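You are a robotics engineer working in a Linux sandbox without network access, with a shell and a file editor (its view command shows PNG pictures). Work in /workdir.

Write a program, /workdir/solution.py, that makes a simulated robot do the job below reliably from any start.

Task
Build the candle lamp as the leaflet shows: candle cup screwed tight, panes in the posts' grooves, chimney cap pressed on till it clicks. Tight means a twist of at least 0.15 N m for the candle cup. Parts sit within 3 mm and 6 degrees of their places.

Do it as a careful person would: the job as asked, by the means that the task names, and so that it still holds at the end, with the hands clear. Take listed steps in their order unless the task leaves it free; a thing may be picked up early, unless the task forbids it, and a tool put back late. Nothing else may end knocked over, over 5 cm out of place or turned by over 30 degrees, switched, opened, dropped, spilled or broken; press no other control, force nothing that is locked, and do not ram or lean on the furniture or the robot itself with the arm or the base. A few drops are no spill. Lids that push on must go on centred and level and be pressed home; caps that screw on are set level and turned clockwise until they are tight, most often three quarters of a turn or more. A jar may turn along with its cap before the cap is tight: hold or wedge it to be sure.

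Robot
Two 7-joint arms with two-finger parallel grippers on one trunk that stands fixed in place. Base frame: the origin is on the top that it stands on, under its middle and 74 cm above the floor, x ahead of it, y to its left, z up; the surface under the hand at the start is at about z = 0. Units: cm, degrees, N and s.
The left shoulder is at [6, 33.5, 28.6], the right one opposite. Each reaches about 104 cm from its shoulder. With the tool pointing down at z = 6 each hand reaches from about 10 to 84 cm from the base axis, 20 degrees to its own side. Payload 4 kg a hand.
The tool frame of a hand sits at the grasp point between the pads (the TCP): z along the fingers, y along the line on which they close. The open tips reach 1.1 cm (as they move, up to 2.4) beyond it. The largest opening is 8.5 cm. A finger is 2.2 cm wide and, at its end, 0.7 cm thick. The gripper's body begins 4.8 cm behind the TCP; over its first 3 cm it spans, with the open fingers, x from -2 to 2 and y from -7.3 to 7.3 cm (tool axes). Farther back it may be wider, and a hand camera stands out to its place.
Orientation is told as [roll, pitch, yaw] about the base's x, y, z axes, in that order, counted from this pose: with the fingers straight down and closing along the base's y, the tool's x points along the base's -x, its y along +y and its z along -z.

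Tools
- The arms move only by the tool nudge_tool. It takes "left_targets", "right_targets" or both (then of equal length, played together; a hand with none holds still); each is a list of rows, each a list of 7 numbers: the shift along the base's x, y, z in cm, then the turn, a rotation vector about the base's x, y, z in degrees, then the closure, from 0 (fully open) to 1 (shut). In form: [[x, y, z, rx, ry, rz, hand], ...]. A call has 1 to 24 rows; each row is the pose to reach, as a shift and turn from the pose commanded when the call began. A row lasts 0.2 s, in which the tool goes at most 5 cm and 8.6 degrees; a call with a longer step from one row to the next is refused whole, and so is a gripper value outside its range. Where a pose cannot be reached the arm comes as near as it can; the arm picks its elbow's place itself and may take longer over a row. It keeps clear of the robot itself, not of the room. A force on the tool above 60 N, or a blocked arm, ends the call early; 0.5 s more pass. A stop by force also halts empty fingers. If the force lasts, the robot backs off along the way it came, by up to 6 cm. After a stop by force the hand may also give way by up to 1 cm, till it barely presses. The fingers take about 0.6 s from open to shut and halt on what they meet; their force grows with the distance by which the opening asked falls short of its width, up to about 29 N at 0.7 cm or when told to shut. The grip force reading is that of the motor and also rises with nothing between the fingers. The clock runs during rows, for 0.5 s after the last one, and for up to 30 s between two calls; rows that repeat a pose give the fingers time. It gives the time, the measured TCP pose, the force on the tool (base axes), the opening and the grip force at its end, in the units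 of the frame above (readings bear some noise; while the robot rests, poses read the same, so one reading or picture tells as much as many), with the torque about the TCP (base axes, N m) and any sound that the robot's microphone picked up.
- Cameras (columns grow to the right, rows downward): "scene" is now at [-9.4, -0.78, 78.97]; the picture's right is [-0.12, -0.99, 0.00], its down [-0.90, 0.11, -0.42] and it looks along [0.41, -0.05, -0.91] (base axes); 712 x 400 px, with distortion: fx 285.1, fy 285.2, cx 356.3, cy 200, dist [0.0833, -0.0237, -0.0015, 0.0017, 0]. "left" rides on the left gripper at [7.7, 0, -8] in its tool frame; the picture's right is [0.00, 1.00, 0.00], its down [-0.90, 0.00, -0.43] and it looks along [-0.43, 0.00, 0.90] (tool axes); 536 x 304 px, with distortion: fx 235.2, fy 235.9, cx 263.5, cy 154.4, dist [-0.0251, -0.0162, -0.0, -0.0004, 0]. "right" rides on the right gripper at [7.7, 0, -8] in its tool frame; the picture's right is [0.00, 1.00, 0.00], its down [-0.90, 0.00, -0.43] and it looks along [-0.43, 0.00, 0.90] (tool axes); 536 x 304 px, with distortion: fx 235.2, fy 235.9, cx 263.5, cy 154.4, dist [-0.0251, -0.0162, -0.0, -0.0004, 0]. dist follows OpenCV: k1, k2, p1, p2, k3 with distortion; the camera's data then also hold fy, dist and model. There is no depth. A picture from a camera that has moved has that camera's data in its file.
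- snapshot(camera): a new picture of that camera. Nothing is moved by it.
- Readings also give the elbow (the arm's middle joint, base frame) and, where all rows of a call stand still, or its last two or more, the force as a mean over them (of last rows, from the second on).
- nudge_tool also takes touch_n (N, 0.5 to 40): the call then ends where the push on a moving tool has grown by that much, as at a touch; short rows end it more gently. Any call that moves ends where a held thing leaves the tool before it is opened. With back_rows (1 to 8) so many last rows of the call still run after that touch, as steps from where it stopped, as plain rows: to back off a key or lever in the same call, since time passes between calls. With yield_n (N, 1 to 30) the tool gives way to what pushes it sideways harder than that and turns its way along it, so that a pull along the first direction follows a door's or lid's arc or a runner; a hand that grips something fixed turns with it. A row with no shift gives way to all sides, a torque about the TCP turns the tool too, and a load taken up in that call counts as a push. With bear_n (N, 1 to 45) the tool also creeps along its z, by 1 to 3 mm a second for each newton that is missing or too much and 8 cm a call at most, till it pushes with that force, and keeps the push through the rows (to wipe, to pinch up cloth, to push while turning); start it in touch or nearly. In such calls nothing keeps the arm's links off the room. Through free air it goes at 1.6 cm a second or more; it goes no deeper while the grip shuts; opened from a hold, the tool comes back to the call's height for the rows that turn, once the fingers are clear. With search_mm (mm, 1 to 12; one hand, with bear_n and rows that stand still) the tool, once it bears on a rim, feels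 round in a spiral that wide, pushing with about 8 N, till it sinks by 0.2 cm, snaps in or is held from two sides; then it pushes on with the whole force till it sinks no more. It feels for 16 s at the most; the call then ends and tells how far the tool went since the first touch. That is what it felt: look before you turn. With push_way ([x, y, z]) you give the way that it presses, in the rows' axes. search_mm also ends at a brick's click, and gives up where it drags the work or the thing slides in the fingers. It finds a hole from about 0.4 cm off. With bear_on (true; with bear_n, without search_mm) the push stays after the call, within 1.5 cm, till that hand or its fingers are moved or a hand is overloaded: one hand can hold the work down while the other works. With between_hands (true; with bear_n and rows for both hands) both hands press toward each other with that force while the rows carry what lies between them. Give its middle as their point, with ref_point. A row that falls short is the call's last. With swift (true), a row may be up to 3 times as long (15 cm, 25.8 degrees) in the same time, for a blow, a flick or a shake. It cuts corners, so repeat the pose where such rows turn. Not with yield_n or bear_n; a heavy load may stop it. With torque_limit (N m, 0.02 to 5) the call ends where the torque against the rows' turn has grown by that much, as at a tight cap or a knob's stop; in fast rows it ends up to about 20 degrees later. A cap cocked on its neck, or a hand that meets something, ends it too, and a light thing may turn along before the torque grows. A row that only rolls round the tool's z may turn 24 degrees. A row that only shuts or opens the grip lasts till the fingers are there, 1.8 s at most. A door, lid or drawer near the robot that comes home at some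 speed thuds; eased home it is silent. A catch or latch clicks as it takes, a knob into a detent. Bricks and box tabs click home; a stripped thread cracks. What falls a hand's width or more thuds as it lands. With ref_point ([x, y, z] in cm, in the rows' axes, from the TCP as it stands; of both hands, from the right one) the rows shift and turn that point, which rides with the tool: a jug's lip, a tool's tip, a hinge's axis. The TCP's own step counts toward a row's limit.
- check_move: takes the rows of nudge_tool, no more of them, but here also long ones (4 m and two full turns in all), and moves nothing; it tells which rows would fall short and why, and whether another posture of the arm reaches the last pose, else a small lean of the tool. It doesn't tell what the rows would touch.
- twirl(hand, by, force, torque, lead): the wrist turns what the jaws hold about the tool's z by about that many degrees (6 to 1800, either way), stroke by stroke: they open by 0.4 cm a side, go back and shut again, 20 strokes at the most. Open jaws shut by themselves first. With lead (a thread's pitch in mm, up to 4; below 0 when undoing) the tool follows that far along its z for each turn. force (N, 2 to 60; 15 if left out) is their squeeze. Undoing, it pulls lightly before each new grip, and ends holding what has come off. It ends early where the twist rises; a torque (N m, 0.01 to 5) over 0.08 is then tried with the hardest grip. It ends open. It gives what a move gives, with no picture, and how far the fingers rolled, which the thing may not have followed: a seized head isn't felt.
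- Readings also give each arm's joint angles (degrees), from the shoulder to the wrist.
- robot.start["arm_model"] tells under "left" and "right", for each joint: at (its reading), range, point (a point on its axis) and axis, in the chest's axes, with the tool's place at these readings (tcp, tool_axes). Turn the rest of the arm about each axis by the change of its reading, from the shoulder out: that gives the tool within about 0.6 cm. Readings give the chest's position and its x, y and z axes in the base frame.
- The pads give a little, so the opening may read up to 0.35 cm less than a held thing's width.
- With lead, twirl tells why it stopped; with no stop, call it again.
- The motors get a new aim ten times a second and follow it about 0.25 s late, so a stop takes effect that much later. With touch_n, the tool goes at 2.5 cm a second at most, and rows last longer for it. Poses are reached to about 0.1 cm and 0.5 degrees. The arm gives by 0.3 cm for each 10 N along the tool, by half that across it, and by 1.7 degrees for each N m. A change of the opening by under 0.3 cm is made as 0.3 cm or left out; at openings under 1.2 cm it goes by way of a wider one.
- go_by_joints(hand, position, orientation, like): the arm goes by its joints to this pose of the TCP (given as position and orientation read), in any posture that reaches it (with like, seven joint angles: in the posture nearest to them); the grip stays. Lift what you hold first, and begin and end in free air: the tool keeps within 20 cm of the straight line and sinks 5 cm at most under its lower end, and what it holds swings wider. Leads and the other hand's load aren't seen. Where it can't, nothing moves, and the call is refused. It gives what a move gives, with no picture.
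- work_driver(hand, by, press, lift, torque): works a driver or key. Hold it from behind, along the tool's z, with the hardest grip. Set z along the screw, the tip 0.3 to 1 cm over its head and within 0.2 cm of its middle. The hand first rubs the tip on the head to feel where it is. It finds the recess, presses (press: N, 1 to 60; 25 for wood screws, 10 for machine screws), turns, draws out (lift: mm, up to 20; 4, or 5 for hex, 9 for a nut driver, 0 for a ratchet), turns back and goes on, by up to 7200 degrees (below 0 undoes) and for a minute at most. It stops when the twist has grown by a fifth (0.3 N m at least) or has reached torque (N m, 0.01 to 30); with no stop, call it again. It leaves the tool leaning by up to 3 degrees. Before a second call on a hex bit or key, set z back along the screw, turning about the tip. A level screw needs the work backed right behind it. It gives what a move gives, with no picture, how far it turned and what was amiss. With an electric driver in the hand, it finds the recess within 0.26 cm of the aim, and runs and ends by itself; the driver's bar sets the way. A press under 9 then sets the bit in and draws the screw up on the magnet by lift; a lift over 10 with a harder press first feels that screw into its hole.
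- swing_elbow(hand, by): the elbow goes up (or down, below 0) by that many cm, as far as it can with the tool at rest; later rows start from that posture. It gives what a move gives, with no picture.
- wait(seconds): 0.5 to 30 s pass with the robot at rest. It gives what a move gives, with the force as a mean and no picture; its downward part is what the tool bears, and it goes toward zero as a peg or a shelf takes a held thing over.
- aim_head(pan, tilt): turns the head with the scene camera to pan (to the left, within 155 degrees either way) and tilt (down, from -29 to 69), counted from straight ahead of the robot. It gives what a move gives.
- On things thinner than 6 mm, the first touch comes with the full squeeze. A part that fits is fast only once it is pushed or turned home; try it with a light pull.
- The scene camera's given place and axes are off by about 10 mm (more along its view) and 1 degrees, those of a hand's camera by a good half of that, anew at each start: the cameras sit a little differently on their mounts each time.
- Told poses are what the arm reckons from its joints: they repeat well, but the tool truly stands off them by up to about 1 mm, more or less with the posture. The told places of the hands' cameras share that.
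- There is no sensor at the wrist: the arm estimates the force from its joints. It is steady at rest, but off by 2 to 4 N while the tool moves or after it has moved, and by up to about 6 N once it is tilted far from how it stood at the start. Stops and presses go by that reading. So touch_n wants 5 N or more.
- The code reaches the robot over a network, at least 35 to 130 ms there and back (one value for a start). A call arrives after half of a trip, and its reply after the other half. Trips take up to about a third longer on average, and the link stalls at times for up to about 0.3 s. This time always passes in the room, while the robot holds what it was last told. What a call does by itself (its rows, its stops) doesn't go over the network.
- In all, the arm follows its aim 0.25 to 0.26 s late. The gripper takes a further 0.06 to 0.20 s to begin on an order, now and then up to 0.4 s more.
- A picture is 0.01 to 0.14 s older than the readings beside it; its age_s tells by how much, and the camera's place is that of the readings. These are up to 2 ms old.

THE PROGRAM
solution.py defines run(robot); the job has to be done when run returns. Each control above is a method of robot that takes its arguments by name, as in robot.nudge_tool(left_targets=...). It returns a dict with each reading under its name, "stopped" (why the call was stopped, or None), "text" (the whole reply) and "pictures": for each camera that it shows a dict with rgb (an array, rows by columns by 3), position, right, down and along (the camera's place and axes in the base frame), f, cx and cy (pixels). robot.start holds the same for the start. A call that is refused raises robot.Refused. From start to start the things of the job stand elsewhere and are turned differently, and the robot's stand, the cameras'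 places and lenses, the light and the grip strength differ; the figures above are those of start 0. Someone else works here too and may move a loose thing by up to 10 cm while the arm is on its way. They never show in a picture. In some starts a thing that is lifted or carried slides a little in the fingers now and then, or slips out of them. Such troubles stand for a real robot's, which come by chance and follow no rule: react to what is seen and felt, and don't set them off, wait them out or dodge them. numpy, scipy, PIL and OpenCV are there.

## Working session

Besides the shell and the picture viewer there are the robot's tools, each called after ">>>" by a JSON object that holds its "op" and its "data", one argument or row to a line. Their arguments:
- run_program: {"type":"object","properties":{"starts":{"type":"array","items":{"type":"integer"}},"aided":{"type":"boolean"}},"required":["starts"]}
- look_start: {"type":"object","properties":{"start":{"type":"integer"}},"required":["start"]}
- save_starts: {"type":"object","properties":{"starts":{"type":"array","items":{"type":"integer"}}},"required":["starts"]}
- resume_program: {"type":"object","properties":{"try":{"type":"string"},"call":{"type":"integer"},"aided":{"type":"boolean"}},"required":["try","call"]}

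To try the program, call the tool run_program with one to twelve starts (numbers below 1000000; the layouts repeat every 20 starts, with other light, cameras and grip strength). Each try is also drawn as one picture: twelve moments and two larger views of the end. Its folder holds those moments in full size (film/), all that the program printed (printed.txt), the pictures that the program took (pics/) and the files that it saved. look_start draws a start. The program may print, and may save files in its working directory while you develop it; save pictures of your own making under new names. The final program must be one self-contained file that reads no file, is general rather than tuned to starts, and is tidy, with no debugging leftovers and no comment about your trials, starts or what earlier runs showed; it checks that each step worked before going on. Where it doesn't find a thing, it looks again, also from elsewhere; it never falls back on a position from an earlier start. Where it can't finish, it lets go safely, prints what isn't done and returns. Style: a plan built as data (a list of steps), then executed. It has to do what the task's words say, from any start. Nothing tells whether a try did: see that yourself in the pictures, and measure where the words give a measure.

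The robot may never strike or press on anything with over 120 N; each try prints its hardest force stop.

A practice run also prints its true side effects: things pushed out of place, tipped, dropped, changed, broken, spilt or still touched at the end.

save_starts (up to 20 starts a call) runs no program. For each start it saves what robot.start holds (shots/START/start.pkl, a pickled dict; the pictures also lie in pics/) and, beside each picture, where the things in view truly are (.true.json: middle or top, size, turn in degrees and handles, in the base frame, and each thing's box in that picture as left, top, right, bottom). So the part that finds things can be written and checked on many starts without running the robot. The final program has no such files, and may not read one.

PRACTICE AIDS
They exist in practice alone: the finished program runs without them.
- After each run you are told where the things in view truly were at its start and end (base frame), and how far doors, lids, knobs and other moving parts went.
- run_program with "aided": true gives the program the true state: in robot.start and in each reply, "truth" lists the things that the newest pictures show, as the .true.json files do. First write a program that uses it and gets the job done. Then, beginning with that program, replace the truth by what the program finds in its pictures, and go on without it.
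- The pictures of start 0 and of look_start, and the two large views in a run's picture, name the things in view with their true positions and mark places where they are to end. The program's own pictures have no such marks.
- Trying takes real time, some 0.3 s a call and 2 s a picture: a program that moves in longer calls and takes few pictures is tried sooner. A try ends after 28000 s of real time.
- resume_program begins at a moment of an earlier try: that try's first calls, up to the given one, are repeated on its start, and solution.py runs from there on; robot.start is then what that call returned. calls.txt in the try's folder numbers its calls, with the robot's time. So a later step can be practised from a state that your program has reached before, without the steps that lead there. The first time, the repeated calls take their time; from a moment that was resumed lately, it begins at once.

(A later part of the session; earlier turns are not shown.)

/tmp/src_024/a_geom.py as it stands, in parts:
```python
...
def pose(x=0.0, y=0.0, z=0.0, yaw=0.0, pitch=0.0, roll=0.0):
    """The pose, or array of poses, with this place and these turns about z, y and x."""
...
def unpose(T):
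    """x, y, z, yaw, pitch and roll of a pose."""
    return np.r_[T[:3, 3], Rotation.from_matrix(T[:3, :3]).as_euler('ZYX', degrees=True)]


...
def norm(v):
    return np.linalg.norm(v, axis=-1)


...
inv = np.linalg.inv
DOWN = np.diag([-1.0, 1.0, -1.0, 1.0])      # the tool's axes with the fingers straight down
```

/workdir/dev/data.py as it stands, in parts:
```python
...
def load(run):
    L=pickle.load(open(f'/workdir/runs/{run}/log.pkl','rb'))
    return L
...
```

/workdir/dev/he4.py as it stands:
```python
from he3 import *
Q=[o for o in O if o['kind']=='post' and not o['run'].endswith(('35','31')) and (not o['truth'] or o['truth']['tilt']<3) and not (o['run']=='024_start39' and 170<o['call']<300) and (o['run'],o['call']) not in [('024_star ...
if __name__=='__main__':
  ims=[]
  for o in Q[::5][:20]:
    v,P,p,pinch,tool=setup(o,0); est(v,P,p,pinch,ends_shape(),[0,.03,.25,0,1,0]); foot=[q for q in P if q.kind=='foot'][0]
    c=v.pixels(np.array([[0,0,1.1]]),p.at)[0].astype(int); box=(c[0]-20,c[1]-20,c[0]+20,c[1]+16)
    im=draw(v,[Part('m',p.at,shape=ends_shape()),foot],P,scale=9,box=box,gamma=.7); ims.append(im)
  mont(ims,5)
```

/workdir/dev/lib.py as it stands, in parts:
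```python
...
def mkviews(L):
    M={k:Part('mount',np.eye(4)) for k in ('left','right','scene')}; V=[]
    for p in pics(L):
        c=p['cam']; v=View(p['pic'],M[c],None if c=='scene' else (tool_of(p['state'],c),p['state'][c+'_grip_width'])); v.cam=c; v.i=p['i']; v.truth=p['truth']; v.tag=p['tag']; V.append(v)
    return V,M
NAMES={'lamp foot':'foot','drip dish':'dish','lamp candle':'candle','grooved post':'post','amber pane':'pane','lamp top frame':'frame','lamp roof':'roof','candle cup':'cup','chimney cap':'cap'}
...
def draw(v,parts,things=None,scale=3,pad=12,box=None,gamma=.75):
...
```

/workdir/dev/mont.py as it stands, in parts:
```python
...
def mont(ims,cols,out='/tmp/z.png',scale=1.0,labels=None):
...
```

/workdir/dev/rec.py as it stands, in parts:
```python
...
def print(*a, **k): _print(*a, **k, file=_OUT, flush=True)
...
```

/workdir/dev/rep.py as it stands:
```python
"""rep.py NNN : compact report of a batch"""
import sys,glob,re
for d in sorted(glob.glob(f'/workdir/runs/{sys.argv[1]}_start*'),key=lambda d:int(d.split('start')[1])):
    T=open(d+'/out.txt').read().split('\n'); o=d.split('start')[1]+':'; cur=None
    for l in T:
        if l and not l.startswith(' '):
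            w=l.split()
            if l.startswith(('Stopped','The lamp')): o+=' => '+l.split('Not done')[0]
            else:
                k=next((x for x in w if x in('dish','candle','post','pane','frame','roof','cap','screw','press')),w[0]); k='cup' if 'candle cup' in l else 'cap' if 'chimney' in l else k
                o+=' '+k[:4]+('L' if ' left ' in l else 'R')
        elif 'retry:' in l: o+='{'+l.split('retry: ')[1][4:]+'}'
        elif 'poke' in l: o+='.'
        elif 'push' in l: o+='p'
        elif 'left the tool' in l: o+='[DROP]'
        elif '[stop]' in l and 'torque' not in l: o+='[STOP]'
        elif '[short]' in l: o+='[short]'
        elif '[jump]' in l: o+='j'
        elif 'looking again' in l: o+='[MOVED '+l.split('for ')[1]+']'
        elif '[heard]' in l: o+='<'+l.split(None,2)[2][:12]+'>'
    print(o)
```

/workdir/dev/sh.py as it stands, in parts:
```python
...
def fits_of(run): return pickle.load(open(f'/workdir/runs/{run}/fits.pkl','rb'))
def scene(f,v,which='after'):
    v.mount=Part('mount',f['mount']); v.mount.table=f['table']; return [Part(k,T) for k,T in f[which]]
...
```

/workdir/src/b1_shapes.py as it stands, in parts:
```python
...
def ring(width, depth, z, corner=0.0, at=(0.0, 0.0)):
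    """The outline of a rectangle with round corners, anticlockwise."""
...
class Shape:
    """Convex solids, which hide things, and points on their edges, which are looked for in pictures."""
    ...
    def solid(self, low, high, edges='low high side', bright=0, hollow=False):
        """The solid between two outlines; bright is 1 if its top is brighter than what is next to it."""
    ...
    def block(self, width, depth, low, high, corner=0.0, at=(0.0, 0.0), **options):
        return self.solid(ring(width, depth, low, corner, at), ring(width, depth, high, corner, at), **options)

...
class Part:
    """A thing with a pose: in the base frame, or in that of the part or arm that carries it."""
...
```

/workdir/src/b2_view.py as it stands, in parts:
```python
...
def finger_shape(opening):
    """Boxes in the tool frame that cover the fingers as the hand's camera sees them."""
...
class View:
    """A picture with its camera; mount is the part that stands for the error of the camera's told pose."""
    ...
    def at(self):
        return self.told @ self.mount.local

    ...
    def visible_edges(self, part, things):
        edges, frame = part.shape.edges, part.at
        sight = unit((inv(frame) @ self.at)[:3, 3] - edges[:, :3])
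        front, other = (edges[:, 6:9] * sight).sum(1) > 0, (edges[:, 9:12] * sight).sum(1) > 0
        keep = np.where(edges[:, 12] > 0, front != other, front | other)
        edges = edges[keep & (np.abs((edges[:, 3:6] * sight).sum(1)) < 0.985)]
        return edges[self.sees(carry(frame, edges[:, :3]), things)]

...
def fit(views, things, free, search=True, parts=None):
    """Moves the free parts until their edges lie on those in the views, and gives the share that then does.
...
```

```bash
cd /workdir && python3 dev/rep.py 029; for s in 29 30 38; do echo == $s; grep -n -A60 '^post' runs/029_start$s/out.txt | grep -v '^--' | grep -v 'aim\|grooves' | head -120; done
```

```text
23: dishL.{dish does not look seated} dishL. cupL. screL candR. postL... postL.... postL. postL. paneL. paneL. paneR. paneR. framL. roofL. capL. presL<snap> => The lamp is built.
27: dishL. cupL. screL candR.. postL. postL.. postL.. postL. paneR. paneR. paneR.. paneL. framL. roofR. capR. presR<snap> => The lamp is built.
29: dishL. cupL. screL candL. postL........................{post does not go in} postL.....................................................{post does not go in} postR{fingers miss the post} postR{fingers miss the post} postR{fingers miss the post} postR{fingers miss the post} postR{fingers miss the post} => Stopped: the fingers miss the post. 
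30: dishR. cupR. screR candR... postR. postR........................................................{post does not go in} postR{fingers miss the post} postR{fingers miss the post} postR{fingers miss the post} postR{fingers miss the post} postR{fingers miss the post} postR{fingers miss the post} => Stopped: the fingers miss the post. 
31: dishR. cupR. screR candR. postR. postR. postR. postR. paneR. paneR. paneR. paneR. framR. roofR. capR... presR<snap> => The lamp is built.
35:j[short]j dishR. cupR. screL candL. postL.p postL. postL. postL. paneL. paneL... paneL. paneL. framL. roofL. capL. presL<snap> => The lamp is built.
38: dishR. cupR. screR candR.. postR. postR. postR. postL.............................p{post does not go in} postL. paneR. paneR. paneR. paneR. framR. roofR. capR.... presR<snap> => The lamp is built.
39: dishL. cupL. screL candL. postL. postL. postL. postL. paneL. paneL. paneL.. paneL. framL. roofL. capL. presL<snap> => The lamp is built.
== 29
68:post 1 in the foot left 0.0 [21.02  2.99 12.63 87.43  0.    0.  ] 277.9
69-   sight post rack 0.64 [0.03 0.03 0.12]
71-   grip 1.8
72-   sight foot 0.69 [0.08 0.04 0.22]
73-   in hand post 0.63 0 [-0.08 -0.04  0.02] 0.4
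74-   poke [-0.07 -0.02 -0.  ] [ 1.2 -0.6  1.6]
76-   sight foot 0.69 [-0.05 -0.01 -0.08]
77-   in hand post 0.65 0 [-0.54  0.06  1.16] 2.7
78-   above seat [-0.61 -0.04  1.16]
79-   sight foot 0.67 [-0.04  0.05 -0.54]
80-   in hand post 0.7 0 [-0.01 -0.01 -0.01] 0.0
81-   poke [-0.05  0.01  2.24] [0.  0.6 2.1]
83-   poke [-0.02 -0.05  2.25] [0.1 0.9 0.9]
85-   poke [-0.02 -0.01  2.26] [1.1 0.7 1.4]
87-   poke [-0.02 -0.01  2.23] [ 0.7 -0.4  1.6]
89-   sight foot 0.67 [-0.   -0.    0.15]
90-   in hand post 0.69 0 [-0.03  0.02 -0.03] 0.2
91-   poke [-0.04  0.01  2.27] [ 0.3 -1.   2.9]
93-   poke [-0.08 -0.01  2.23] [0.6 0.  3.2]
95-   poke [-0.05 -0.01  2.26] [-0.1  1.1  2. ]
97-   poke [-0.06  0.02  2.26] [-0.7  0.1  2.3]
99-   sight foot 0.68 [ 0.03 -0.01  0.01]
100-   in hand post 0.67 0 [-0.03  0.    0.11] 0.1
101-   poke [-0.05 -0.    2.24] [ 1.5 -0.2  2. ]
103-   poke [ 0.01 -0.03  2.23] [-0.3 -0.8  1.9]
105-   poke [-0.   -0.03  2.24] [ 0.5 -1.2  2.3]
107-   poke [ 0.01 -0.04  2.24] [ 1.4 -0.5  2.4]
109-   sight foot 0.64 [-0.02 -0.   -0.01]
110-   in hand post 0.66 0 [-0.02 -0.   -0.03] 0.1
111-   poke [-0.03  0.03  2.27] [0.8 0.  1.8]
113-   poke [-0.04  0.04  2.26] [ 0.  -0.8  2.2]
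115-   poke [-0.07 -0.01  2.27] [ 2.4 -1.   2. ]
117-   poke [-0.03 -0.    2.27] [1.  0.3 1.9]
119-   sight foot 0.68 [-0.01 -0.02  0.12]
120-   in hand post 0.62 0 [ 0.01 -0.   -0.02] 0.0
121-   poke [-0.02  0.01  2.26] [ 1.2 -1.7  1.6]
123-   poke [-0.04 -0.01  2.26] [ 1.1 -1.1  1. ]
125-   poke [0.01 0.01 2.27] [ 1.4 -0.4  1.5]
127-   poke [-0.07  0.    2.25] [ 0.  -1.1  1.7]
147:post 1 in the foot left 0.0 [ 21.04   3.    12.63 177.62   0.     0.  ] 447.4
148-   sight post rack 0.59 [ 0.    0.02 -0.05]
150-   grip 1.8
151-   sight foot 0.71 [ 0.01 -0.03  0.16]
152-   in hand post 0.73 0 [-0.04 -0.07  0.03] 0.3
153-   poke [-0.01 -0.    0.02] [-1.1 -2.5  2.3]
155-   sight foot 0.72 [ 0.02 -0.   -0.11]
156-   in hand post 0.69 0 [ 0.05 -0.54  1.22] 2.8
157-   above seat [ 0.04 -0.57  1.24]
158-   sight foot 0.71 [-0.    0.04 -0.17]
159-   in hand post 0.71 0 [-0.04 -0.1  -0.  ] 0.5
160-   poke [-0.01 -0.04  2.29] [-0.4  1.   2.1]
162-   poke [-0.02 -0.01  2.31] [-0.3 -0.5  1.8]
164-   poke [-0.02 -0.04  2.3 ] [-0.5  0.3  2.5]
166-   poke [0.04 0.   2.31] [1.5 1.5 0.8]
168-   sight foot 0.69 [ 0.01 -0.   -0.  ]
169-   in hand post 0.67 0 [-0.03  0.11  0.06] 0.6
170-   poke [-0.   -0.08  2.3 ] [ 1.1 -0.7  2.1]
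172-   poke [ 0.04 -0.04  2.28] [1.  0.3 1.7]
174-   poke [ 0.01 -0.07  2.29] [1.  0.8 1.4]
176-   poke [-0.01 -0.04  2.31] [0.  1.5 0.8]
178-   sight foot 0.71 [ 0.01 -0.03  0.05]
179-   in hand post 0.71 0 [ 0.03 -0.   -0.06] 0.0
180-   poke [-0.01 -0.04  2.26] [-0.3  0.8  1.1]
182-   poke [-0.01 -0.04  2.28] [ 0.3 -0.4  3.3]
184-   poke [-0.05 -0.03  2.29] [-0.3  1.7  3.2]
186-   poke [-0.08 -0.04  2.27] [ 0.9 -1.1  0.9]
188-   sight foot 0.71 [ 0.03  0.01 -0.1 ]
189-   in hand post 0.73 0 [ 0.03  0.23 -0.  ] 1.2
190-   poke [-0.06 -0.02  2.28] [0.6 1.1 2.8]
192-   poke [-0.07 -0.02  2.27] [ 1.3 -1.3  1.3]
194-   poke [ 0.02 -0.07  2.25] [ 0.2 -1.3  3.2]
196-   poke [-0.06 -0.07  2.27] [ 0.  -2.   2.7]
198-   sight foot 0.67 [-0.02 -0.02  0.26]
199-   in hand post 0.8 0 [-0.    0.18 -0.03] 0.9
200-   poke [-0.06 -0.03  2.25] [0.8 0.5 1.8]
202-   poke [-0.08 -0.06  2.26] [-1.  -0.5  2. ]
204-   poke [-0.04 -0.06  2.24] [ 0.  -0.2  1.9]
206-   poke [-0.02 -0.08  2.26] [ 1.9 -0.9  1.7]
290:post 1 in the foot right 0.0 [ 21.03   3.01  12.63 -92.45   0.     0.  ] 784.4
291-   sight post rack 0.4 [ 0.03 -0.12  0.29]
293-   grip 0.0
294-   retry: the fingers miss the post
295:post 1 in the foot right 0.0 [ 21.06   2.85  12.63 -92.16   0.     0.  ] 798.0
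296-   sight post rack 0.39 [-0.04  0.03 -0.14]
298-   grip 0.0
299-   retry: the fingers miss the post
300:post 1 in the foot right 0.0 [ 21.01   2.89  12.63 -92.29   0.     0.  ] 807.4
301-   sight post rack 0.38 [ 0.   -0.02  0.02]
303-   grip 0.0
304-   retry: the fingers miss the post
305:post 1 in the foot right 0.0 [ 21.02   2.88  12.63 -92.27   0.     0.  ] 816.5
306-   sight post rack 0.39 [-0.  0.  0.]
308-   grip 0.0
309-   retry: the fingers miss the post
310:post 1 in the foot right 0.0 [ 21.02   2.88  12.63 -92.27   0.     0.  ] 825.2
311-   sight post rack 0.39 [ 0.02 -0.01  0.04]
313-   grip 0.0
314-   retry: the fingers miss the post
== 30
72:post 1 in the foot right 5.4 [ 13.37 -26.26  12.55 -87.17 -32.     0.  ] 284.7
73-   sight post rack 0.74 [-0.   -0.04 -0.04]
75-   grip 1.81
76-   sight foot 0.77 [-0.07  0.04  0.17]
77-   in hand post 0.59 0 [-0.1   0.07 -0.04] 0.6
78-   poke [ 0.02 -0.02  0.07] [-0.7  0.2  3.7]
80-   sight foot 0.62 [ 0.03 -0.03 -0.39]
81-   in hand post 0.75 0 [ 0.07  0.02 -0.04] 0.3
82-   above seat [ 0.05 -0.01  0.03]
83-   placed 0.81 [-0.08  0.04 -0.03  0.    0.32  0.25]
84:post 2 in the foot right 0.0 [ 28.16 -21.72  12.63  93.03   0.     0.  ] 312.1
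85-   sight post rack 0.71 [-0.02  0.02 -0.05]
87-   grip 1.81
88-   sight foot 0.74 [ 0.04  0.03 -0.17]
89-   in hand post 0.67 0 [-0.18 -0.4   1.3 ] 2.2
90-   poke [-0.01 -0.04  2.37] [-1.3  1.9  4. ]
92-   poke [-0.03 -0.03  2.37] [0.3 2.1 4.2]
94-   poke [ 0.   -0.04  2.38] [0.6 1.2 4.9]
96-   poke [-0.03 -0.01  2.4 ] [0.3 0.3 3.8]
98-   sight foot 0.74 [-0.01 -0.02 -0.01]
99-   in hand post 0.68 0 [ 0.01 -0.02 -0.03] 0.1
100-   poke [-0.05 -0.05  2.37] [0.7 0.2 4.1]
102-   poke [-0.02 -0.02  2.37] [-1.3  0.5  4.6]
104-   poke [-0.01 -0.02  2.38] [0.1 0.6 3.5]
106-   poke [-0.05 -0.04  2.36] [-0.6  1.9  5.3]
108-   sight foot 0.73 [ 0.01 -0.    0.01]
109-   in hand post 0.73 0 [0.04 0.   0.02] 0.1
110-   poke [ 0.03 -0.01  2.39] [-0.5  1.1  3.8]
112-   poke [ 0.   -0.02  2.38] [0.8 0.7 3.5]
114-   poke [ 0.01 -0.07  2.38] [-0.2  2.1  4. ]
116-   poke [ 0.02 -0.06  2.37] [-1.1  1.1  7.6]
118-   sight foot 0.74 [ 0.    0.   -0.02]
119-   in hand post 0.7 0 [-0.05  0.02  0.  ] 0.0
120-   poke [0.02 0.01 2.41] [-0.8  2.6  4.2]
122-   poke [0.03 0.01 2.37] [1.1 0.8 4.7]
124-   poke [ 0.   -0.05  2.37] [-0.4  1.9  3.5]
126-   poke [ 0.03 -0.03  2.37] [1.  1.  5.1]
128-   sight foot 0.75 [0.   0.   0.04]
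129-   in hand post 0.71 0 [-0.01 -0.01 -0.02] 0.1
130-   poke [ 0.05 -0.04  2.34] [0.1 3.2 4.3]
132-   poke [ 0.02 -0.02  2.37] [-0.4  0.3  4.5]
134-   poke [ 0.03 -0.04  2.35] [-0.2  1.1  5.4]
136-   poke [ 0.05 -0.02  2.35] [0.1 1.9 3.5]
138-   sight foot 0.75 [ 0.    0.   -0.03]
139-   in hand post 0.69 0 [ 0.01 -0.    0.02] 0.0
140-   poke [0.03 0.02 2.36] [-1.3 -0.2  3.4]
142-   poke [ 0.02 -0.02  2.35] [-0.8  1.4  2.8]
144-   poke [ 0.05 -0.    2.35] [-0.6  1.9  4.1]
230:post 2 in the foot right 0.0 [  28.16  -21.69   12.63 -176.94    0.      0.  ] 651.0
231-   sight post rack 0.51 [0.06 0.02 0.66]
233-   grip 0.0
234-   retry: the fingers miss the post
235:post 2 in the foot right 0.0 [  28.19  -21.58   12.63 -176.28    0.      0.  ] 662.1
236-   sight post rack 0.52 [-0.05 -0.03  0.03]
238-   grip 0.0
239-   retry: the fingers miss the post
240:post 2 in the foot right 0.0 [  28.14  -21.6    12.63 -176.25    0.      0.  ] 670.9
241-   sight post rack 0.52 [-0.01 -0.01  0.1 ]
243-   grip 0.0
244-   retry: the fingers miss the post
245:post 2 in the foot right 0.0 [  28.12  -21.6    12.63 -176.15    0.      0.  ] 680.1
246-   sight post rack 0.49 [ 0.01  0.03 -0.06]
248-   grip 0.0
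249-   retry: the fingers miss the post
250:post 2 in the foot right 0.0 [  28.14  -21.58   12.63 -176.21    0.      0.  ] 688.8
251-   sight post rack 0.5 [-0.02  0.01 -0.17]
253-   grip 0.0
254-   retry: the fingers miss the post
255:post 2 in the foot right 0.0 [  28.12  -21.59   12.63 -176.39    0.      0.  ] 697.6
256-   sight post rack 0.5 [ 0.02 -0.01  0.24]
258-   grip 0.0
259-   retry: the fingers miss the post
== 38
84:post 1 in the foot right 6.5 [ 12.98 -26.39  12.55 -91.98 -32.     0.  ] 297.4
85-   sight post rack 0.76 [-0.01  0.02  0.02]
87-   grip 1.79
88-   sight foot 0.84 [-0.07  0.08 -0.04]
89-   in hand post 0.6 0 [0.02 0.06 0.05] 0.0
90-   poke [-0.02 -0.06  0.04] [-0.4 -0.2  2.8]
92-   sight foot 0.63 [ 0.03 -0.02  0.25]
93-   in hand post 0.66 0 [ 0.01 -0.01 -0.  ] 0.1
94-   above seat [-0.01 -0.06  0.03]
95-   placed 0.82 [-0.11 -0.02  0.   -0.    0.57 -0.12]
96:post 2 in the foot right 0.0 [ 28.07 -22.98  12.63  88.5    0.     0.  ] 329.6
97-   sight post rack 0.69 [ 0.03  0.05 -0.02]
99-   grip 1.79
100-   sight foot 0.78 [ 0.08 -0.01  0.09]
101-   in hand post 0.59 0 [ 0.07 -0.04  0.07] 0.1
102-   poke [ 0.05 -0.07  0.06] [-1.4  0.7  3.9]
104-   sight foot 0.84 [-0.01 -0.02 -0.04]
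105-   in hand post 0.63 0 [ 0.    0.05 -0.01] 0.2
106-   above seat [ 0.03 -0.    0.05]
107-   placed 0.64 [-0.03 -0.    0.11 -0.    0.05  0.04]
108:post 3 in the foot right 1.9 [ 18.21 -22.69  12.61 178.36 -16.     0.  ] 354.1
109-   sight post rack 0.7 [-0.03 -0.03 -0.1 ]
111-   grip 1.79
112-   sight foot 0.75 [-0.05 -0.01 -0.32]
113-   in hand post 0.64 0 [0.09 0.04 0.05] 0.3
114-   poke [ 0.03 -0.03  0.06] [-1.  -0.1  2.5]
116-   sight foot 0.73 [ 0.   -0.02 -0.  ]
117-   in hand post 0.71 0 [-0.03 -0.01  0.  ] 0.1
118-   above seat [-0.01 -0.03  0.07]
119-   placed 0.8 [ 0.12 -0.04 -0.07  0.   -0.19 -0.21]
120:post 4 in the foot left 0.5 [ 22.96 -26.84  12.63  88.91   0.     0.  ] 379.4
121-   sight post rack 0.67 [ 0.01 -0.03  0.08]
123-   grip 1.79
124-   sight foot 0.68 [ 0.03  0.02 -0.23]
125-   in hand post 0.69 0 [0.2  0.5  1.21] 2.7
126-   poke [-0.   -0.02  2.27] [-1.   0.8  2.2]
128-   poke [0.   0.01 2.28] [-0.6 -0.6  1.8]
130-   poke [-0.02  0.03  2.27] [-0.2  1.   2.9]
132-   poke [0.   0.03 2.26] [0.4 1.  3.3]
134-   sight foot 0.68 [ 0.02 -0.06  0.07]
135-   in hand post 0.7 0 [0.1  0.05 0.02] 0.4
136-   poke [-0.04  0.02  2.28] [-1.2  0.5  3.2]
138-   poke [0.02 0.02 2.26] [-0.1  1.   3.4]
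140-   poke [-0.01  0.03  2.27] [-1.6  0.8  2. ]
142-   poke [0.03 0.03 2.26] [-0.3  1.3  3.2]
144-   sight foot 0.67 [-0.01  0.01 -0.07]
145-   in hand post 0.75 0 [0.02 0.13 0.21] 0.6
146-   poke [0.01 0.04 2.25] [-0.6  1.3  2.6]
148-   poke [-0.03  0.02  2.28] [0.5 0.9 2.7]
150-   poke [0.01 0.04 2.27] [0.  1.1 1.8]
152-   poke [-0.02  0.07  2.25] [-0.1  1.3  2.4]
154-   sight foot 0.67 [0.03 0.   0.03]
155-   in hand post 0.69 0 [ 0.08  0.08 -0.03] 0.5
156-   poke [-0.02  0.08  2.06] [ 1.   0.3 -0.3]
158-   poke [0.   0.01 2.26] [-0.1  1.4  2.6]
160-   poke [-0.04  0.01  2.26] [-2.  -0.1  1.7]
162-   poke [-0.03  0.02  2.24] [-1.2  1.7  2.8]
164-   sight foot 0.65 [-0.04  0.02  0.22]
165-   in hand post 0.7 0 [ 0.03  0.13 -0.09] 0.7
166-   poke [-0.03  0.04  2.36] [-1.6  0.8  3.2]
168-   poke [-0.02  0.01  2.36] [-2.1  1.2  3.9]
170-   poke [-0.02  0.05  2.37] [-1.6  1.   3.9]
172-   poke [-0.01  0.05  2.35] [-0.5 -0.4  1.2]
174-   sight foot 0.65 [ 0.02 -0.01  0.03]
175-   in hand post 0.67 0 [0.06 0.13 0.01] 0.7
176-   poke [-0.01  0.07  2.33] [-0.4  0.8  2.5]
178-   poke [-0.01  0.03  2.34] [-1.7  0.6  3.6]
180-   poke [0.01 0.07 2.33] [-1.9  0.2  2.5]
204:post 4 in the foot left 1.1 [ 22.94 -26.86  12.63 179.05   0.     0.  ] 583.1
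205-   sight post rack 0.76 [-0.09  0.09  0.19]
207-   grip 1.79
208-   sight foot 0.69 [ 0.03 -0.01  0.1 ]
209-   in hand post 0.59 0 [0.03 0.03 0.04] 0.1
210-   poke [-0.02  0.03  0.01] [-0.3  1.2  2.3]
212-   sight foot 0.67 [0.   0.01 0.07]
213-   in hand post 0.65 0 [ 0.03 -0.01  0.04] 0.1
214-   above seat [0.02 0.02 0.05]
215-   placed 0.58 [-0.02  0.02  0.19  0.    0.04  0.68]
217-   sight pane rack 0.64 [ 0.01  0.   -0.11]
218-   grip 0.27
219-   sight foot 0.74 [-0.02  0.06  0.06]
220-   in hand pane 0.67 0 [ 0.02  0.04 -0.  ] 0.1
221-   poke [-0.04 -0.02 -0.  ] [-0.9  0.8  2.8]
223-   sight foot 0.74 [-0.03 -0.04  0.23]
224-   placed 0.98 [ 0.    0.   -0.04  0.   -0.23 -0.02]
226-   sight pane rack 0.59 [ 0.02 -0.01  0.15]
227-   grip 0.27
228-   sight foot 0.69 [ 0.12 -0.    0.09]
229-   in hand pane 0.64 0 [ 0.06 -0.03 -0.  ] 0.1
230-   poke [-0.01 -0.08  0.04] [-1.2  0.1  2.9]
232-   sight foot 0.67 [-0.03  0.04  0.13]
233-   placed 0.86 [ 0.    0.01 -0.06  0.   -0.28 -0.16]
235-   sight pane rack 0.65 [-0.02  0.   -0.18]
236-   grip 0.27
237-   sight foot 0.67 [-0.    0.01 -0.09]
238-   in hand pane 0.66 0 [0.02 0.04 0.  ] 0.0
239-   poke [-0.01 -0.    0.03] [-1.7  1.5  3.6]
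241-   sight foot 0.62 [ 0.01 -0.05  0.03]
242-   placed 0.82 [ 0.   -0.05 -0.01  0.   -0.14 -0.08]
244-   sight pane rack 0.7 [0.04 0.05 0.12]
245-   grip 0.27
246-   sight foot 0.53 [-0.04 -0.01 -0.16]
247-   in hand pane 0.65 0 [ 0.02 -0.01  0.  ] 0.2
248-   poke [-0.04 -0.03  0.03] [0.2 0.5 4.7]
250-   sight foot 0.57 [ 0.01 -0.   -0.05]
251-   placed 0.94 [ 0.   -0.   -0.02  0.   -0.18  0.06]
252-top frame on the posts right 0.7 [ 12.14 -65.13   2.49  38.61   0.     0.  ] 756.4
253-   sight frame 0.92 [-0.06  0.05 -0.03]
254-   grip 3.12
255-   held 0.88 [ 0.03 -0.01]
256-   sight foot 0.63 [-0.02 -0.03 -0.05]
257-   in hand frame 0.78 0.78 [0. 0. 0.] 0.0
258-   poke [-0.   -0.04  0.06] [-1.8  0.9  3.7]
260-   sight foot 0.51 [ 0.11  0.09 -0.55]
261-   placed 0.79 [-0.01 -0.    0.01  0.04 -0.04 -0.  ]
262-roof on the frame right 0.0 [ 37.58 -12.09   6.45 132.89   0.     0.  ] 788.1
263-   sight roof 0.68 [0.02 0.06 0.05]
264-   grip 2.96
```

```bash
cd /workdir && cat dev/he.py dev/he3.py; sed -n 1,60p dev/he5.py; cat dev/data.py
```

```text
from lib import *
O=pickle.load(open('/tmp/peeks.pkl','rb'))
def view_of(o,w='view'):
    d=o[w]; v=View.__new__(View); v.__dict__.update(d); v.mount=Part('mount',o['mount']); v.mount.table=o['table']; v.fingers=[Part('fingers',d['hand'][0],shape=finger_shape(d['hand'][1]))]; return v
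class Tool: pass
def setup(o,use_held):
    v=view_of(o); P=[Part(k,T) for k,T in o['state']]; p=P[o['k']]; tool=Part('tool',v.hand[0]); 
    rel=inv(v.hand[0])@p.at
    if not use_held: rel=rel@inv(o['hafter'][o['k']][1])@o['hbefore'][o['k']][1]
    h=HANDLING[p.kind].height; A=v.hand[0]@rel@pose(z=h); pinch=Part('pinch',inv(v.hand[0])@pose(*A[:3,3],unpose(v.hand[0]@DOWN)[3]),tool)
    p.parent,p.local=pinch,inv(pinch.at)@v.hand[0]@rel
    return v,P,p,pinch,tool
def residual(o,P,p,tool):
    foot=[q for q in P if q.kind=='foot'][0]; b=(o['end']@inv(tool.at)@p.at)[:3,3]
    S={'post':np.c_[CORNERS,np.zeros(4)],'pane':np.array([[0,4.1,0],[0,-4.1,0],[4.1,0,0],[-4.1,0,0]])}.get(p.kind,np.zeros((1,3)))
    S=carry(foot.at,S); r=b-S[norm((S-b)[:,:2]).argmin()]; return r@pose(yaw=unpose(tool.at@DOWN)[3])[:3,:3]
def stats(R): R=np.array(R); return 'n %d mean %s sd %s p90 %s'%(len(R),R.mean(0).round(3).tolist(),R.std(0).round(3).tolist(),np.percentile(abs(R-np.median(R,0)),90,0).round(2).tolist())
if __name__=='__main__':
  for kind in ('post','pane','candle','cup','roof'):
    for use in (1,0):
        R=[]
        for o in O:
            if o['kind']==kind and o['end'] is not None: v,P,p,pinch,tool=setup(o,use); R.append(residual(o,P,p,tool))
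        print(kind,use,stats(R))
from he2 import *
from scipy.stats import norm as N
from scipy.optimize import minimize
Ls={}
def pokes_of(o):
    if o['run'] not in Ls: Ls[o['run']]=[{'kind':e['kind'],'args':e.get('args'),'reply':{k:v for k,v in e['reply'].items() if k!='pictures'}} for e in load(o['run'])]
    L=Ls[o['run']]; side=L[o['call']]['args']['camera']; j=o['call']+1; out=[]; cur=None; w=o['view']['hand'][1]
    while L[j]['kind']!='snapshot' and abs(L[j]['reply'][side+'_grip_width']-w)<.3:
        a=L[j]['args']
        if a.get('touch_n') in (6,7,9): cur=tool_of(L[j]['reply'],side)
        elif cur is not None and a.get(side+'_targets') and a[side+'_targets'][-1][2]>.3: out.append(cur); cur=None
        j+=1
    if cur is not None: out.append(cur)
    return out
def loglik(D):
    D=np.array(D)
    def nll(q):
        w,sx,sy,bx,by=q; f=lambda d,s:N.cdf((w-d)/abs(s))-N.cdf((-w-d)/abs(s)); p=np.clip(f(D[:,0]-bx,sx)*f(D[:,1]-by,sy),.003,.997)
        return -np.where(D[:,2]>0,np.log(p),np.log(1-p)).sum()
    r=minimize(nll,[.08,.05,.05,0,0],method='Nelder-Mead',options=dict(maxiter=3000)); return 'n %d in %d nll %.1f %s'%(len(D),D[:,2].sum(),r.fun,r.x.round(3).tolist())
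def evaluate(Q,f):
    D=[];Z=[]
    for o in Q:
        v,P,p,pinch,tool=f(o); K=pokes_of(o)
        for i,T in enumerate(K):
            r=residual(dict(end=T),P,p,tool); ok=o['end'] is not None and i==len(K)-1 and T[2,3]-o['end'][2,3]<.2
            D.append([r[0],r[1],ok])
        if o['truth']: Z.append(err(o,P,p,tool)[1])
    return loglik(D)+'  '+stats(Z)
if __name__=='__main__':
  Q=[o for o in O if o['kind']=='post' and not o['run'].endswith(('35','31')) and (not o['truth'] or o['truth']['tilt']<3) and not (o['run']=='024_start39' and 170<o['call']<300) and (o['run'],o['call']) not in [('024_start27',172),('024_start39',162)]]
  for use in (1,0): print(use,evaluate(Q,lambda o:setup(o,use)))
  for doubt in ([0,.03,.25,0,1,.3],[0,0,.25,0,1,.3],[0,.03,.25,0,1,0],[0,.05,.25,0,0,0]):
    def f(o):
        v,P,p,pinch,tool=S=setup(o,0); est(v,P,p,pinch,ends_shape(),doubt); return S
    print(doubt,evaluate(Q,f))
from he4 import *
def hole(v,P,p,d):
    foot=[q for q in P if q.kind=='foot'][0]; S=carry(foot.at,np.c_[CORNERS,np.zeros(4)]); c=CORNERS[norm(S[:,:2]-p.at[:2,3]).argmin()]
    m=Part('m',np.eye(4),foot,shape=Shape(.15).hole(ring(1,1,2.0,at=c))); fit([v],P,{foot:[d,d,0,0,0,0]},search=False,parts=[m])
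for sp,side,doubt,d in [(.15,.8,[0,.03,.25,0,1,0],.03),(.15,.8,[0,.03,.25,0,1,0],.1),(.1,2,[0,.03,.25,0,1,0],0),(.1,2,[0,.03,.25,0,1,0],.05),(.1,2,[0,.03,.25,0,.5,0],0)]:
    def f(o):
        v,P,p,pinch,tool=S=setup(o,0); est(v,P,p,pinch,ends_shape(sp,side),doubt)
        if d: hole(v,P,p,d)
        return S
    print(sp,side,doubt,d,evaluate(Q,f),flush=True)
import pickle, cv2, numpy as np, glob, json, sys
sys.path.insert(0,'/workdir/dev')
from mont import mont
from lay import layout
def unpack(p):
    p=dict(p); p['rgb']=cv2.imdecode(p['rgb'],1); return p
def load(run):
    L=pickle.load(open(f'/workdir/runs/{run}/log.pkl','rb'))
    return L
def pics(L):
    out=[]; last=L[0]['reply']
    for i,e in enumerate(L):
        r=e['reply']
        if 'left_position' in r: last=r
        for k,p in (r.get('pictures') or {}).items():
            out.append(dict(cam=k,pic=unpack(p),state=last,truth=r.get('truth'),i=i,tag=e.get('tag')))
    return out
```

```bash
cd /workdir/dev && cat > al.py <<'E'
from sh import *
ims=[];lab=[]
for run,tag,n in (('029_start29','post 1',2),('029_start30','post 2',1),('029_start38','post 4',1)):
    L=load(run); V,M=mkviews(L); V={v.i:v for v in V}; F=[f for f in fits_of(run) if tag in f['tag'] and f['free']==['pinch']]
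    calls=sorted({f['call'] for f in F}); call=calls[n-1]; G=[f for f in F if f['call']==call]; v=V[call]
    print(run,call,[(round(f['share'],2)) for f in G])
    for f in (G[0],max(G[1:],key=lambda f:f['share'])):
        P=scene(f,v); k=[i for i,(a,b) in enumerate(zip(f['before'],f['after'])) if a[0]=='post' and norm((a[1]-b[1])[:3,3])>1e-6][0]
        e=Part('post ends',P[k].at); print('  ',(P[k].at-G[0]['before'][k][1])[:3,3])
        ims.append(draw(v,[e],P,scale=4,box=(215,130,315,304))); lab.append(call)
    ims.append(draw(v,[Part('pads',pose(z=-99))],P,scale=4,box=(215,130,315,304))); lab.append(call)
mont(ims,3,labels=lab)
E
python3 al.py
```

```text
029_start29 152 [0.65, 0.29, 0.62, 0.32, 0.68, 0.23, 0.15]
   [-0.01  0.06  0.02]
   [-0.54  0.06  1.16]
029_start30 163 [0.63, 0.45, 0.59, 0.34, 0.7, 0.3, 0.27]
   [0.   0.08 0.11]
   [-0.18 -0.4   1.3 ]
029_start38 227 [0.69, 0.49, 0.66, 0.48, 0.72, 0.36, 0.3]
   [0.04 0.02 0.02]
   [0.2  0.5  1.21]
```

View /tmp/z.png

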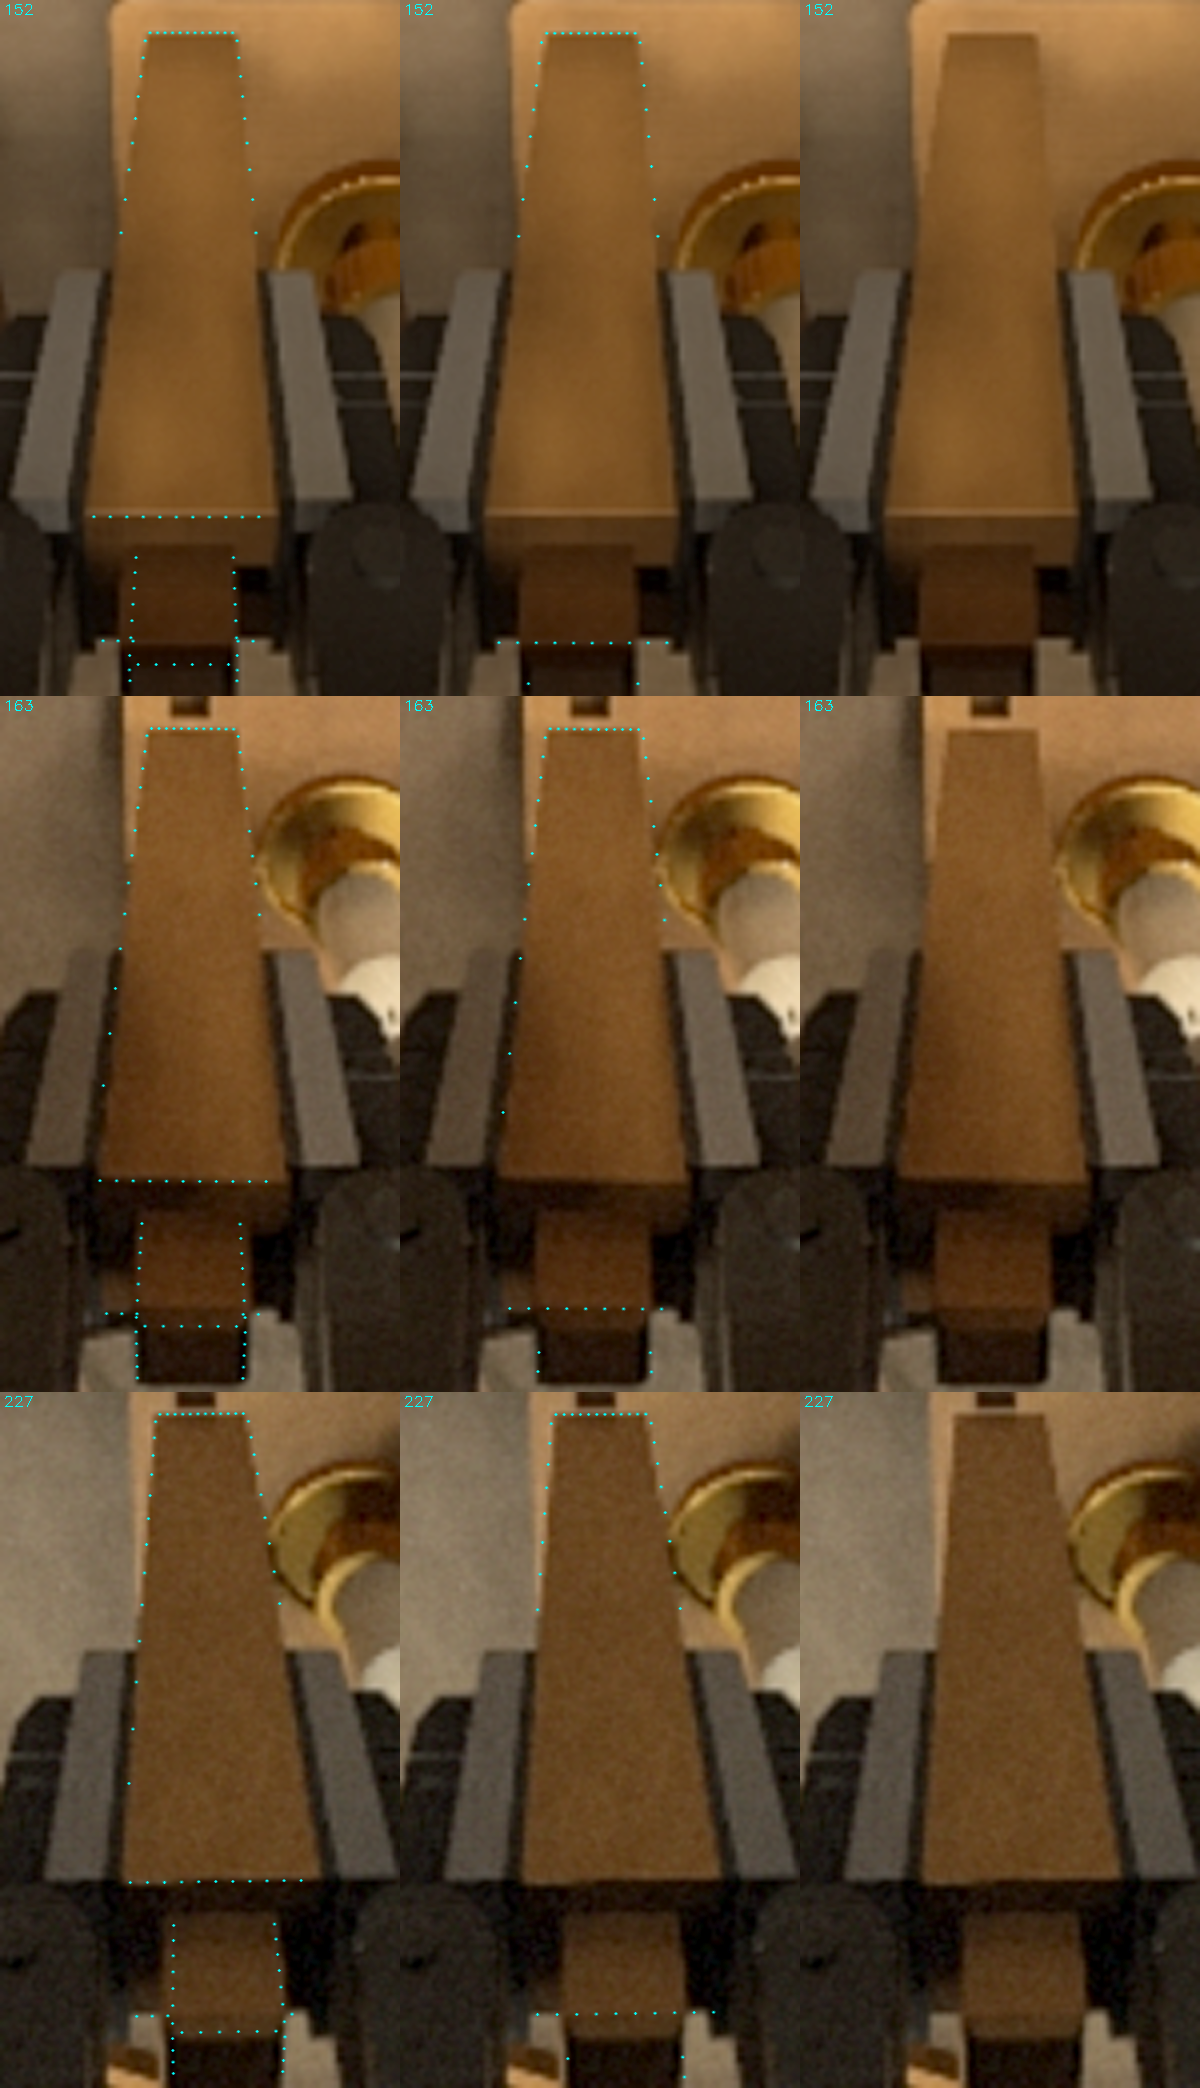

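```bash
cd /workdir/dev && cat > hq.py <<'E'
"""collect all pictures with a held post, with the grip as taken"""
from sh import *
out=[]
for d in sorted(sum((glob.glob(f'/workdir/runs/{r}_start*') for r in sys.argv[1:]),[])):
    run=d.split('/')[-1]
    try: L=load(run); F=fits_of(run)
    except Exception: continue
    V={v.i:v for v in mkviews(L)[0]}; rel=None; n=0
    for call in sorted({f['call'] for f in F if f['tag'].startswith('post')}):
        G=[f for f in F if f['call']==call]; v=V[call]
        if abs(v.hand[1]-1.8)>.15: rel=None; continue
        P=scene(G[0],v,'before')
        if rel is None:
            k=min((i for i,p in enumerate(P) if p.kind=='post'),key=lambda i:norm((P[i].at@pose(z=10.8))[:3,3]-v.hand[0][:3,3])); rel=inv(v.hand[0])@P[k].at; n=0
        n+=1
        if n>4 or G[0]['free']==['level']: continue
        mid=(v.hand[0]@rel@pose(z=6.85))[:3,3]; t=[t for t in v.truth or [] if NAMES.get(t['name'])=='post']; t=min(t,key=lambda t:norm(mid-t['centre'])) if t else None
        if t is None or norm(mid-t['centre'])>4: continue
        out.append(dict(run=run,call=call,view=dict(rgb=v.rgb,hand=v.hand,lens=v.lens,bend=v.bend,told=v.told),state=G[-1]['after'],k=k,rel=rel,mount=G[0]['mount'],table=G[0]['table'],truth=t,n=n))
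pickle.dump(out,open('/tmp/posts.pkl','wb')); print(len(out))
E
python3 hq.py 022 023 024 026 029 && cat > hr.py <<'E'
from lib import *
O=pickle.load(open('/tmp/posts.pkl','rb'))
def setup(o):
    d=o['view']; v=View.__new__(View); v.__dict__.update(d); v.mount=Part('mount',o['mount']); v.mount.table=o['table']; v.fingers=[Part('fingers',d['hand'][0],shape=finger_shape(d['hand'][1]))]
    P=[Part(k,T) for k,T in o['state']]; p=P[o['k']]; tool=Part('tool',v.hand[0]); A=v.hand[0]@o['rel']@pose(z=10.8)
    pinch=Part('pinch',inv(v.hand[0])@pose(*A[:3,3],unpose(v.hand[0]@DOWN)[3]),tool); p.parent,p.local=pinch,inv(pinch.at)@v.hand[0]@o['rel']
    return v,P,p,pinch
def err(o,p): return ((p.at@pose(z=6.85))[:3,3]-o['truth']['centre'])@pose(yaw=unpose(o['view']['hand'][0]@DOWN)[3])[:3,:3]
def ends(w=.9,top=13.7,w2=None):
    s=Shape(0.8).block(1.8,1.8,1.1,12.6,edges='side'); s.spacing=.15
    return s.block(1.8,1.8,1.1,12.6,edges='low high').solid(ring(w,w,12.6),ring(w2 or w,w2 or w,top),edges='high side')
if __name__=='__main__':
    E=np.array([np.r_[err(o,setup(o)[2]),o['truth']['tilt']] for o in O])
    for o,e in zip(O,E):
        if abs(e[2])>.25 or e[3]>1.5: print(o['run'],o['call'],o['n'],e)
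    Q=[o for o,e in zip(O,E) if abs(e[2])<.15 and e[3]<1][::6]; print(len(Q))
    for w,top,w2 in [(.9,13.7,None),(1,13.7,None),(1.05,13.7,None),(1,13.7,.9),(1,13.6,None),(1,13.5,None),(1.05,13.6,None),(1.05,13.5,None),(1.05,13.7,.9)]:
        S=[];Z=[]
        for o in Q:
            v,P,p,pinch=setup(o); S.append(fit([v],P,{pinch:[0,.03,.25,0,1,0]},parts=[Part('e',np.eye(4),p,shape=ends(w,top,w2))])); Z.append(err(o,p))
        print(w,top,w2,np.mean(S).round(3),np.mean(Z,0),np.std(Z,0),flush=True)
E
python3 hr.py
```

```text
227
022_start10 165 2 [ 0.16 -0.05  0.45  0.  ]
022_start10 170 3 [ 0.16 -0.    0.4   0.  ]
024_start23 199 3 [-0.13  0.02 -0.04  4.  ]
024_start23 218 4 [-0.26  0.02 -0.14  7.  ]
024_start27 185 3 [-0.33 -0.04 -0.38  9.  ]
024_start31 303 2 [-0.05  0.03  2.36  0.  ]
024_start31 307 3 [-0.26 -0.05 -1.51  3.  ]
024_start32 176 2 [-0.01 -0.05  0.85  0.  ]
024_start32 195 3 [-0.03 -0.    0.79  0.  ]
024_start32 212 4 [-0.04  0.01  0.79  0.  ]
024_start32 482 4 [-0.11  0.07 -0.05  2.  ]
024_start34 168 3 [-0.4   0.06 -0.05  8.  ]
024_start34 181 4 [-0.73  0.04 -0.19 16.  ]
024_start35 183 3 [ 0.07 -0.01 -0.69  1.  ]
024_start35 200 3 [-0.05 -0.03 -0.61  1.  ]
024_start35 216 3 [-0.08  0.08 -1.09  0.  ]
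024_start35 233 3 [ 0.06 -0.07 -1.33  0.  ]
024_start37 145 2 [-0.01 -0.08  0.52  1.  ]
024_start37 150 3 [ 0.01 -0.08  0.44  1.  ]
024_start39 176 3 [-0.1   0.03 -0.75  0.  ]
024_start39 187 4 [-0.07  0.05 -0.67  1.  ]
024_start39 320 3 [ 0.07  0.01 -0.4   1.  ]
029_start23 176 1 [0.04 0.05 0.96 2.  ]
029_start23 186 2 [0.07 0.07 0.92 0.  ]
029_start29 155 3 [ 0.12  0.01 -0.04  3.  ]
029_start29 170 4 [0.14 0.01 0.04 3.  ]
029_start29 263 3 [ 0.11 -0.09  0.04  2.  ]
029_start29 278 4 [ 0.01 -0.03 -0.07  3.  ]
029_start30 178 2 [ 0.07  0.01 -0.03  2.  ]
029_start30 193 3 [-0.    0.02 -0.01  2.  ]
029_start30 208 4 [ 0.08 -0.05 -0.05  2.  ]
029_start31 201 1 [-0.02  0.07  1.65  0.  ]
029_start31 206 2 [ 0.02 -0.    1.61  0.  ]
029_start38 242 2 [ 0.01 -0.02 -0.03  2.  ]
029_start38 257 3 [ 0.    0.03 -0.01  2.  ]
029_start38 272 4 [ 0.12 -0.01 -0.06  2.  ]
27
0.9 13.7 None 0.61 [ 0.04 -0.02  0.01] [0.05 0.05 0.07]
1 13.7 None 0.654 [ 0.05 -0.02 -0.03] [0.06 0.05 0.07]
1.05 13.7 None 0.593 [ 0.03 -0.03 -0.03] [0.07 0.05 0.09]
1 13.7 0.9 0.613 [ 0.04 -0.02  0.01] [0.05 0.05 0.08]
1 13.6 None 0.718 [ 0.04 -0.02  0.02] [0.05 0.05 0.07]
1 13.5 None 0.69 [ 0.03 -0.02  0.05] [0.05 0.05 0.09]
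1.05 13.6 None 0.655 [ 0.03 -0.03  0.02] [0.05 0.05 0.07]
1.05 13.5 None 0.633 [ 0.04 -0.02  0.02] [0.05 0.05 0.09]
1.05 13.7 0.9 0.623 [ 0.04 -0.02  0.02] [0.05 0.05 0.08]
```

```bash
cd /workdir/dev && cat > hs.py <<'E'
from hr import *
E=np.array([np.r_[err(o,setup(o)[2]),o['truth']['tilt']] for o in O])
if sys.argv[1]=='a':
    Q=[o for o,e in zip(O,E) if abs(e[2])<.15 and e[3]<1][::5]
    for w,top,w2 in [(1,13.6,None),(.97,13.6,None),(.98,13.56,None),(.96,13.56,None),(.94,13.6,None),(.98,13.63,None),(1,13.6,.96)]:
        S=[];Z=[]
        for o in Q:
            v,P,p,pinch=setup(o); S.append(fit([v],P,{pinch:[0,.03,.25,0,1,0]},parts=[Part('e',np.eye(4),p,shape=ends(w,top,w2))])); Z.append(err(o,p))
        print(w,top,w2,np.mean(S).round(3),np.mean(Z,0),np.std(Z,0),flush=True)
else:
    R=[]; sh=ends(.98,13.6)
    for o in O:
        r=[]
        for z in [0,-.7,-1.4,-2.1,-2.8,.7,1.4]:
            v,P,p,pinch=setup(o); l=pinch.local; pinch.local=l@pose(z=z); e=Part('e',np.eye(4),p,shape=sh); s=fit([v],P,{pinch:[0,.03,.25,0,1,0]},parts=[e]); u=unpose(inv(l)@pinch.local)
            r.append([s,u[2],u[4],len(v.visible_edges(e,P)),*err(o,p)])
        R.append(r)
    pickle.dump((np.array(R),E),open('/tmp/scan.pkl','wb'))
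E
(python3 hs.py a &  python3 hs.py b; wait)
```

```text
1 13.6 None 0.718 [ 0.04 -0.03  0.01] [0.06 0.06 0.07]
0.97 13.6 None 0.681 [ 0.05 -0.03  0.  ] [0.06 0.06 0.06]
0.98 13.56 None 0.701 [ 0.04 -0.03  0.03] [0.06 0.06 0.07]
0.96 13.56 None 0.675 [ 0.04 -0.03  0.03] [0.06 0.06 0.1 ]
0.94 13.6 None 0.636 [ 0.05 -0.03 -0.  ] [0.06 0.06 0.06]
0.98 13.63 None 0.694 [ 0.05 -0.03 -0.  ] [0.07 0.06 0.07]
1 13.6 0.96 0.684 [ 0.05 -0.03  0.  ] [0.06 0.06 0.06]
```

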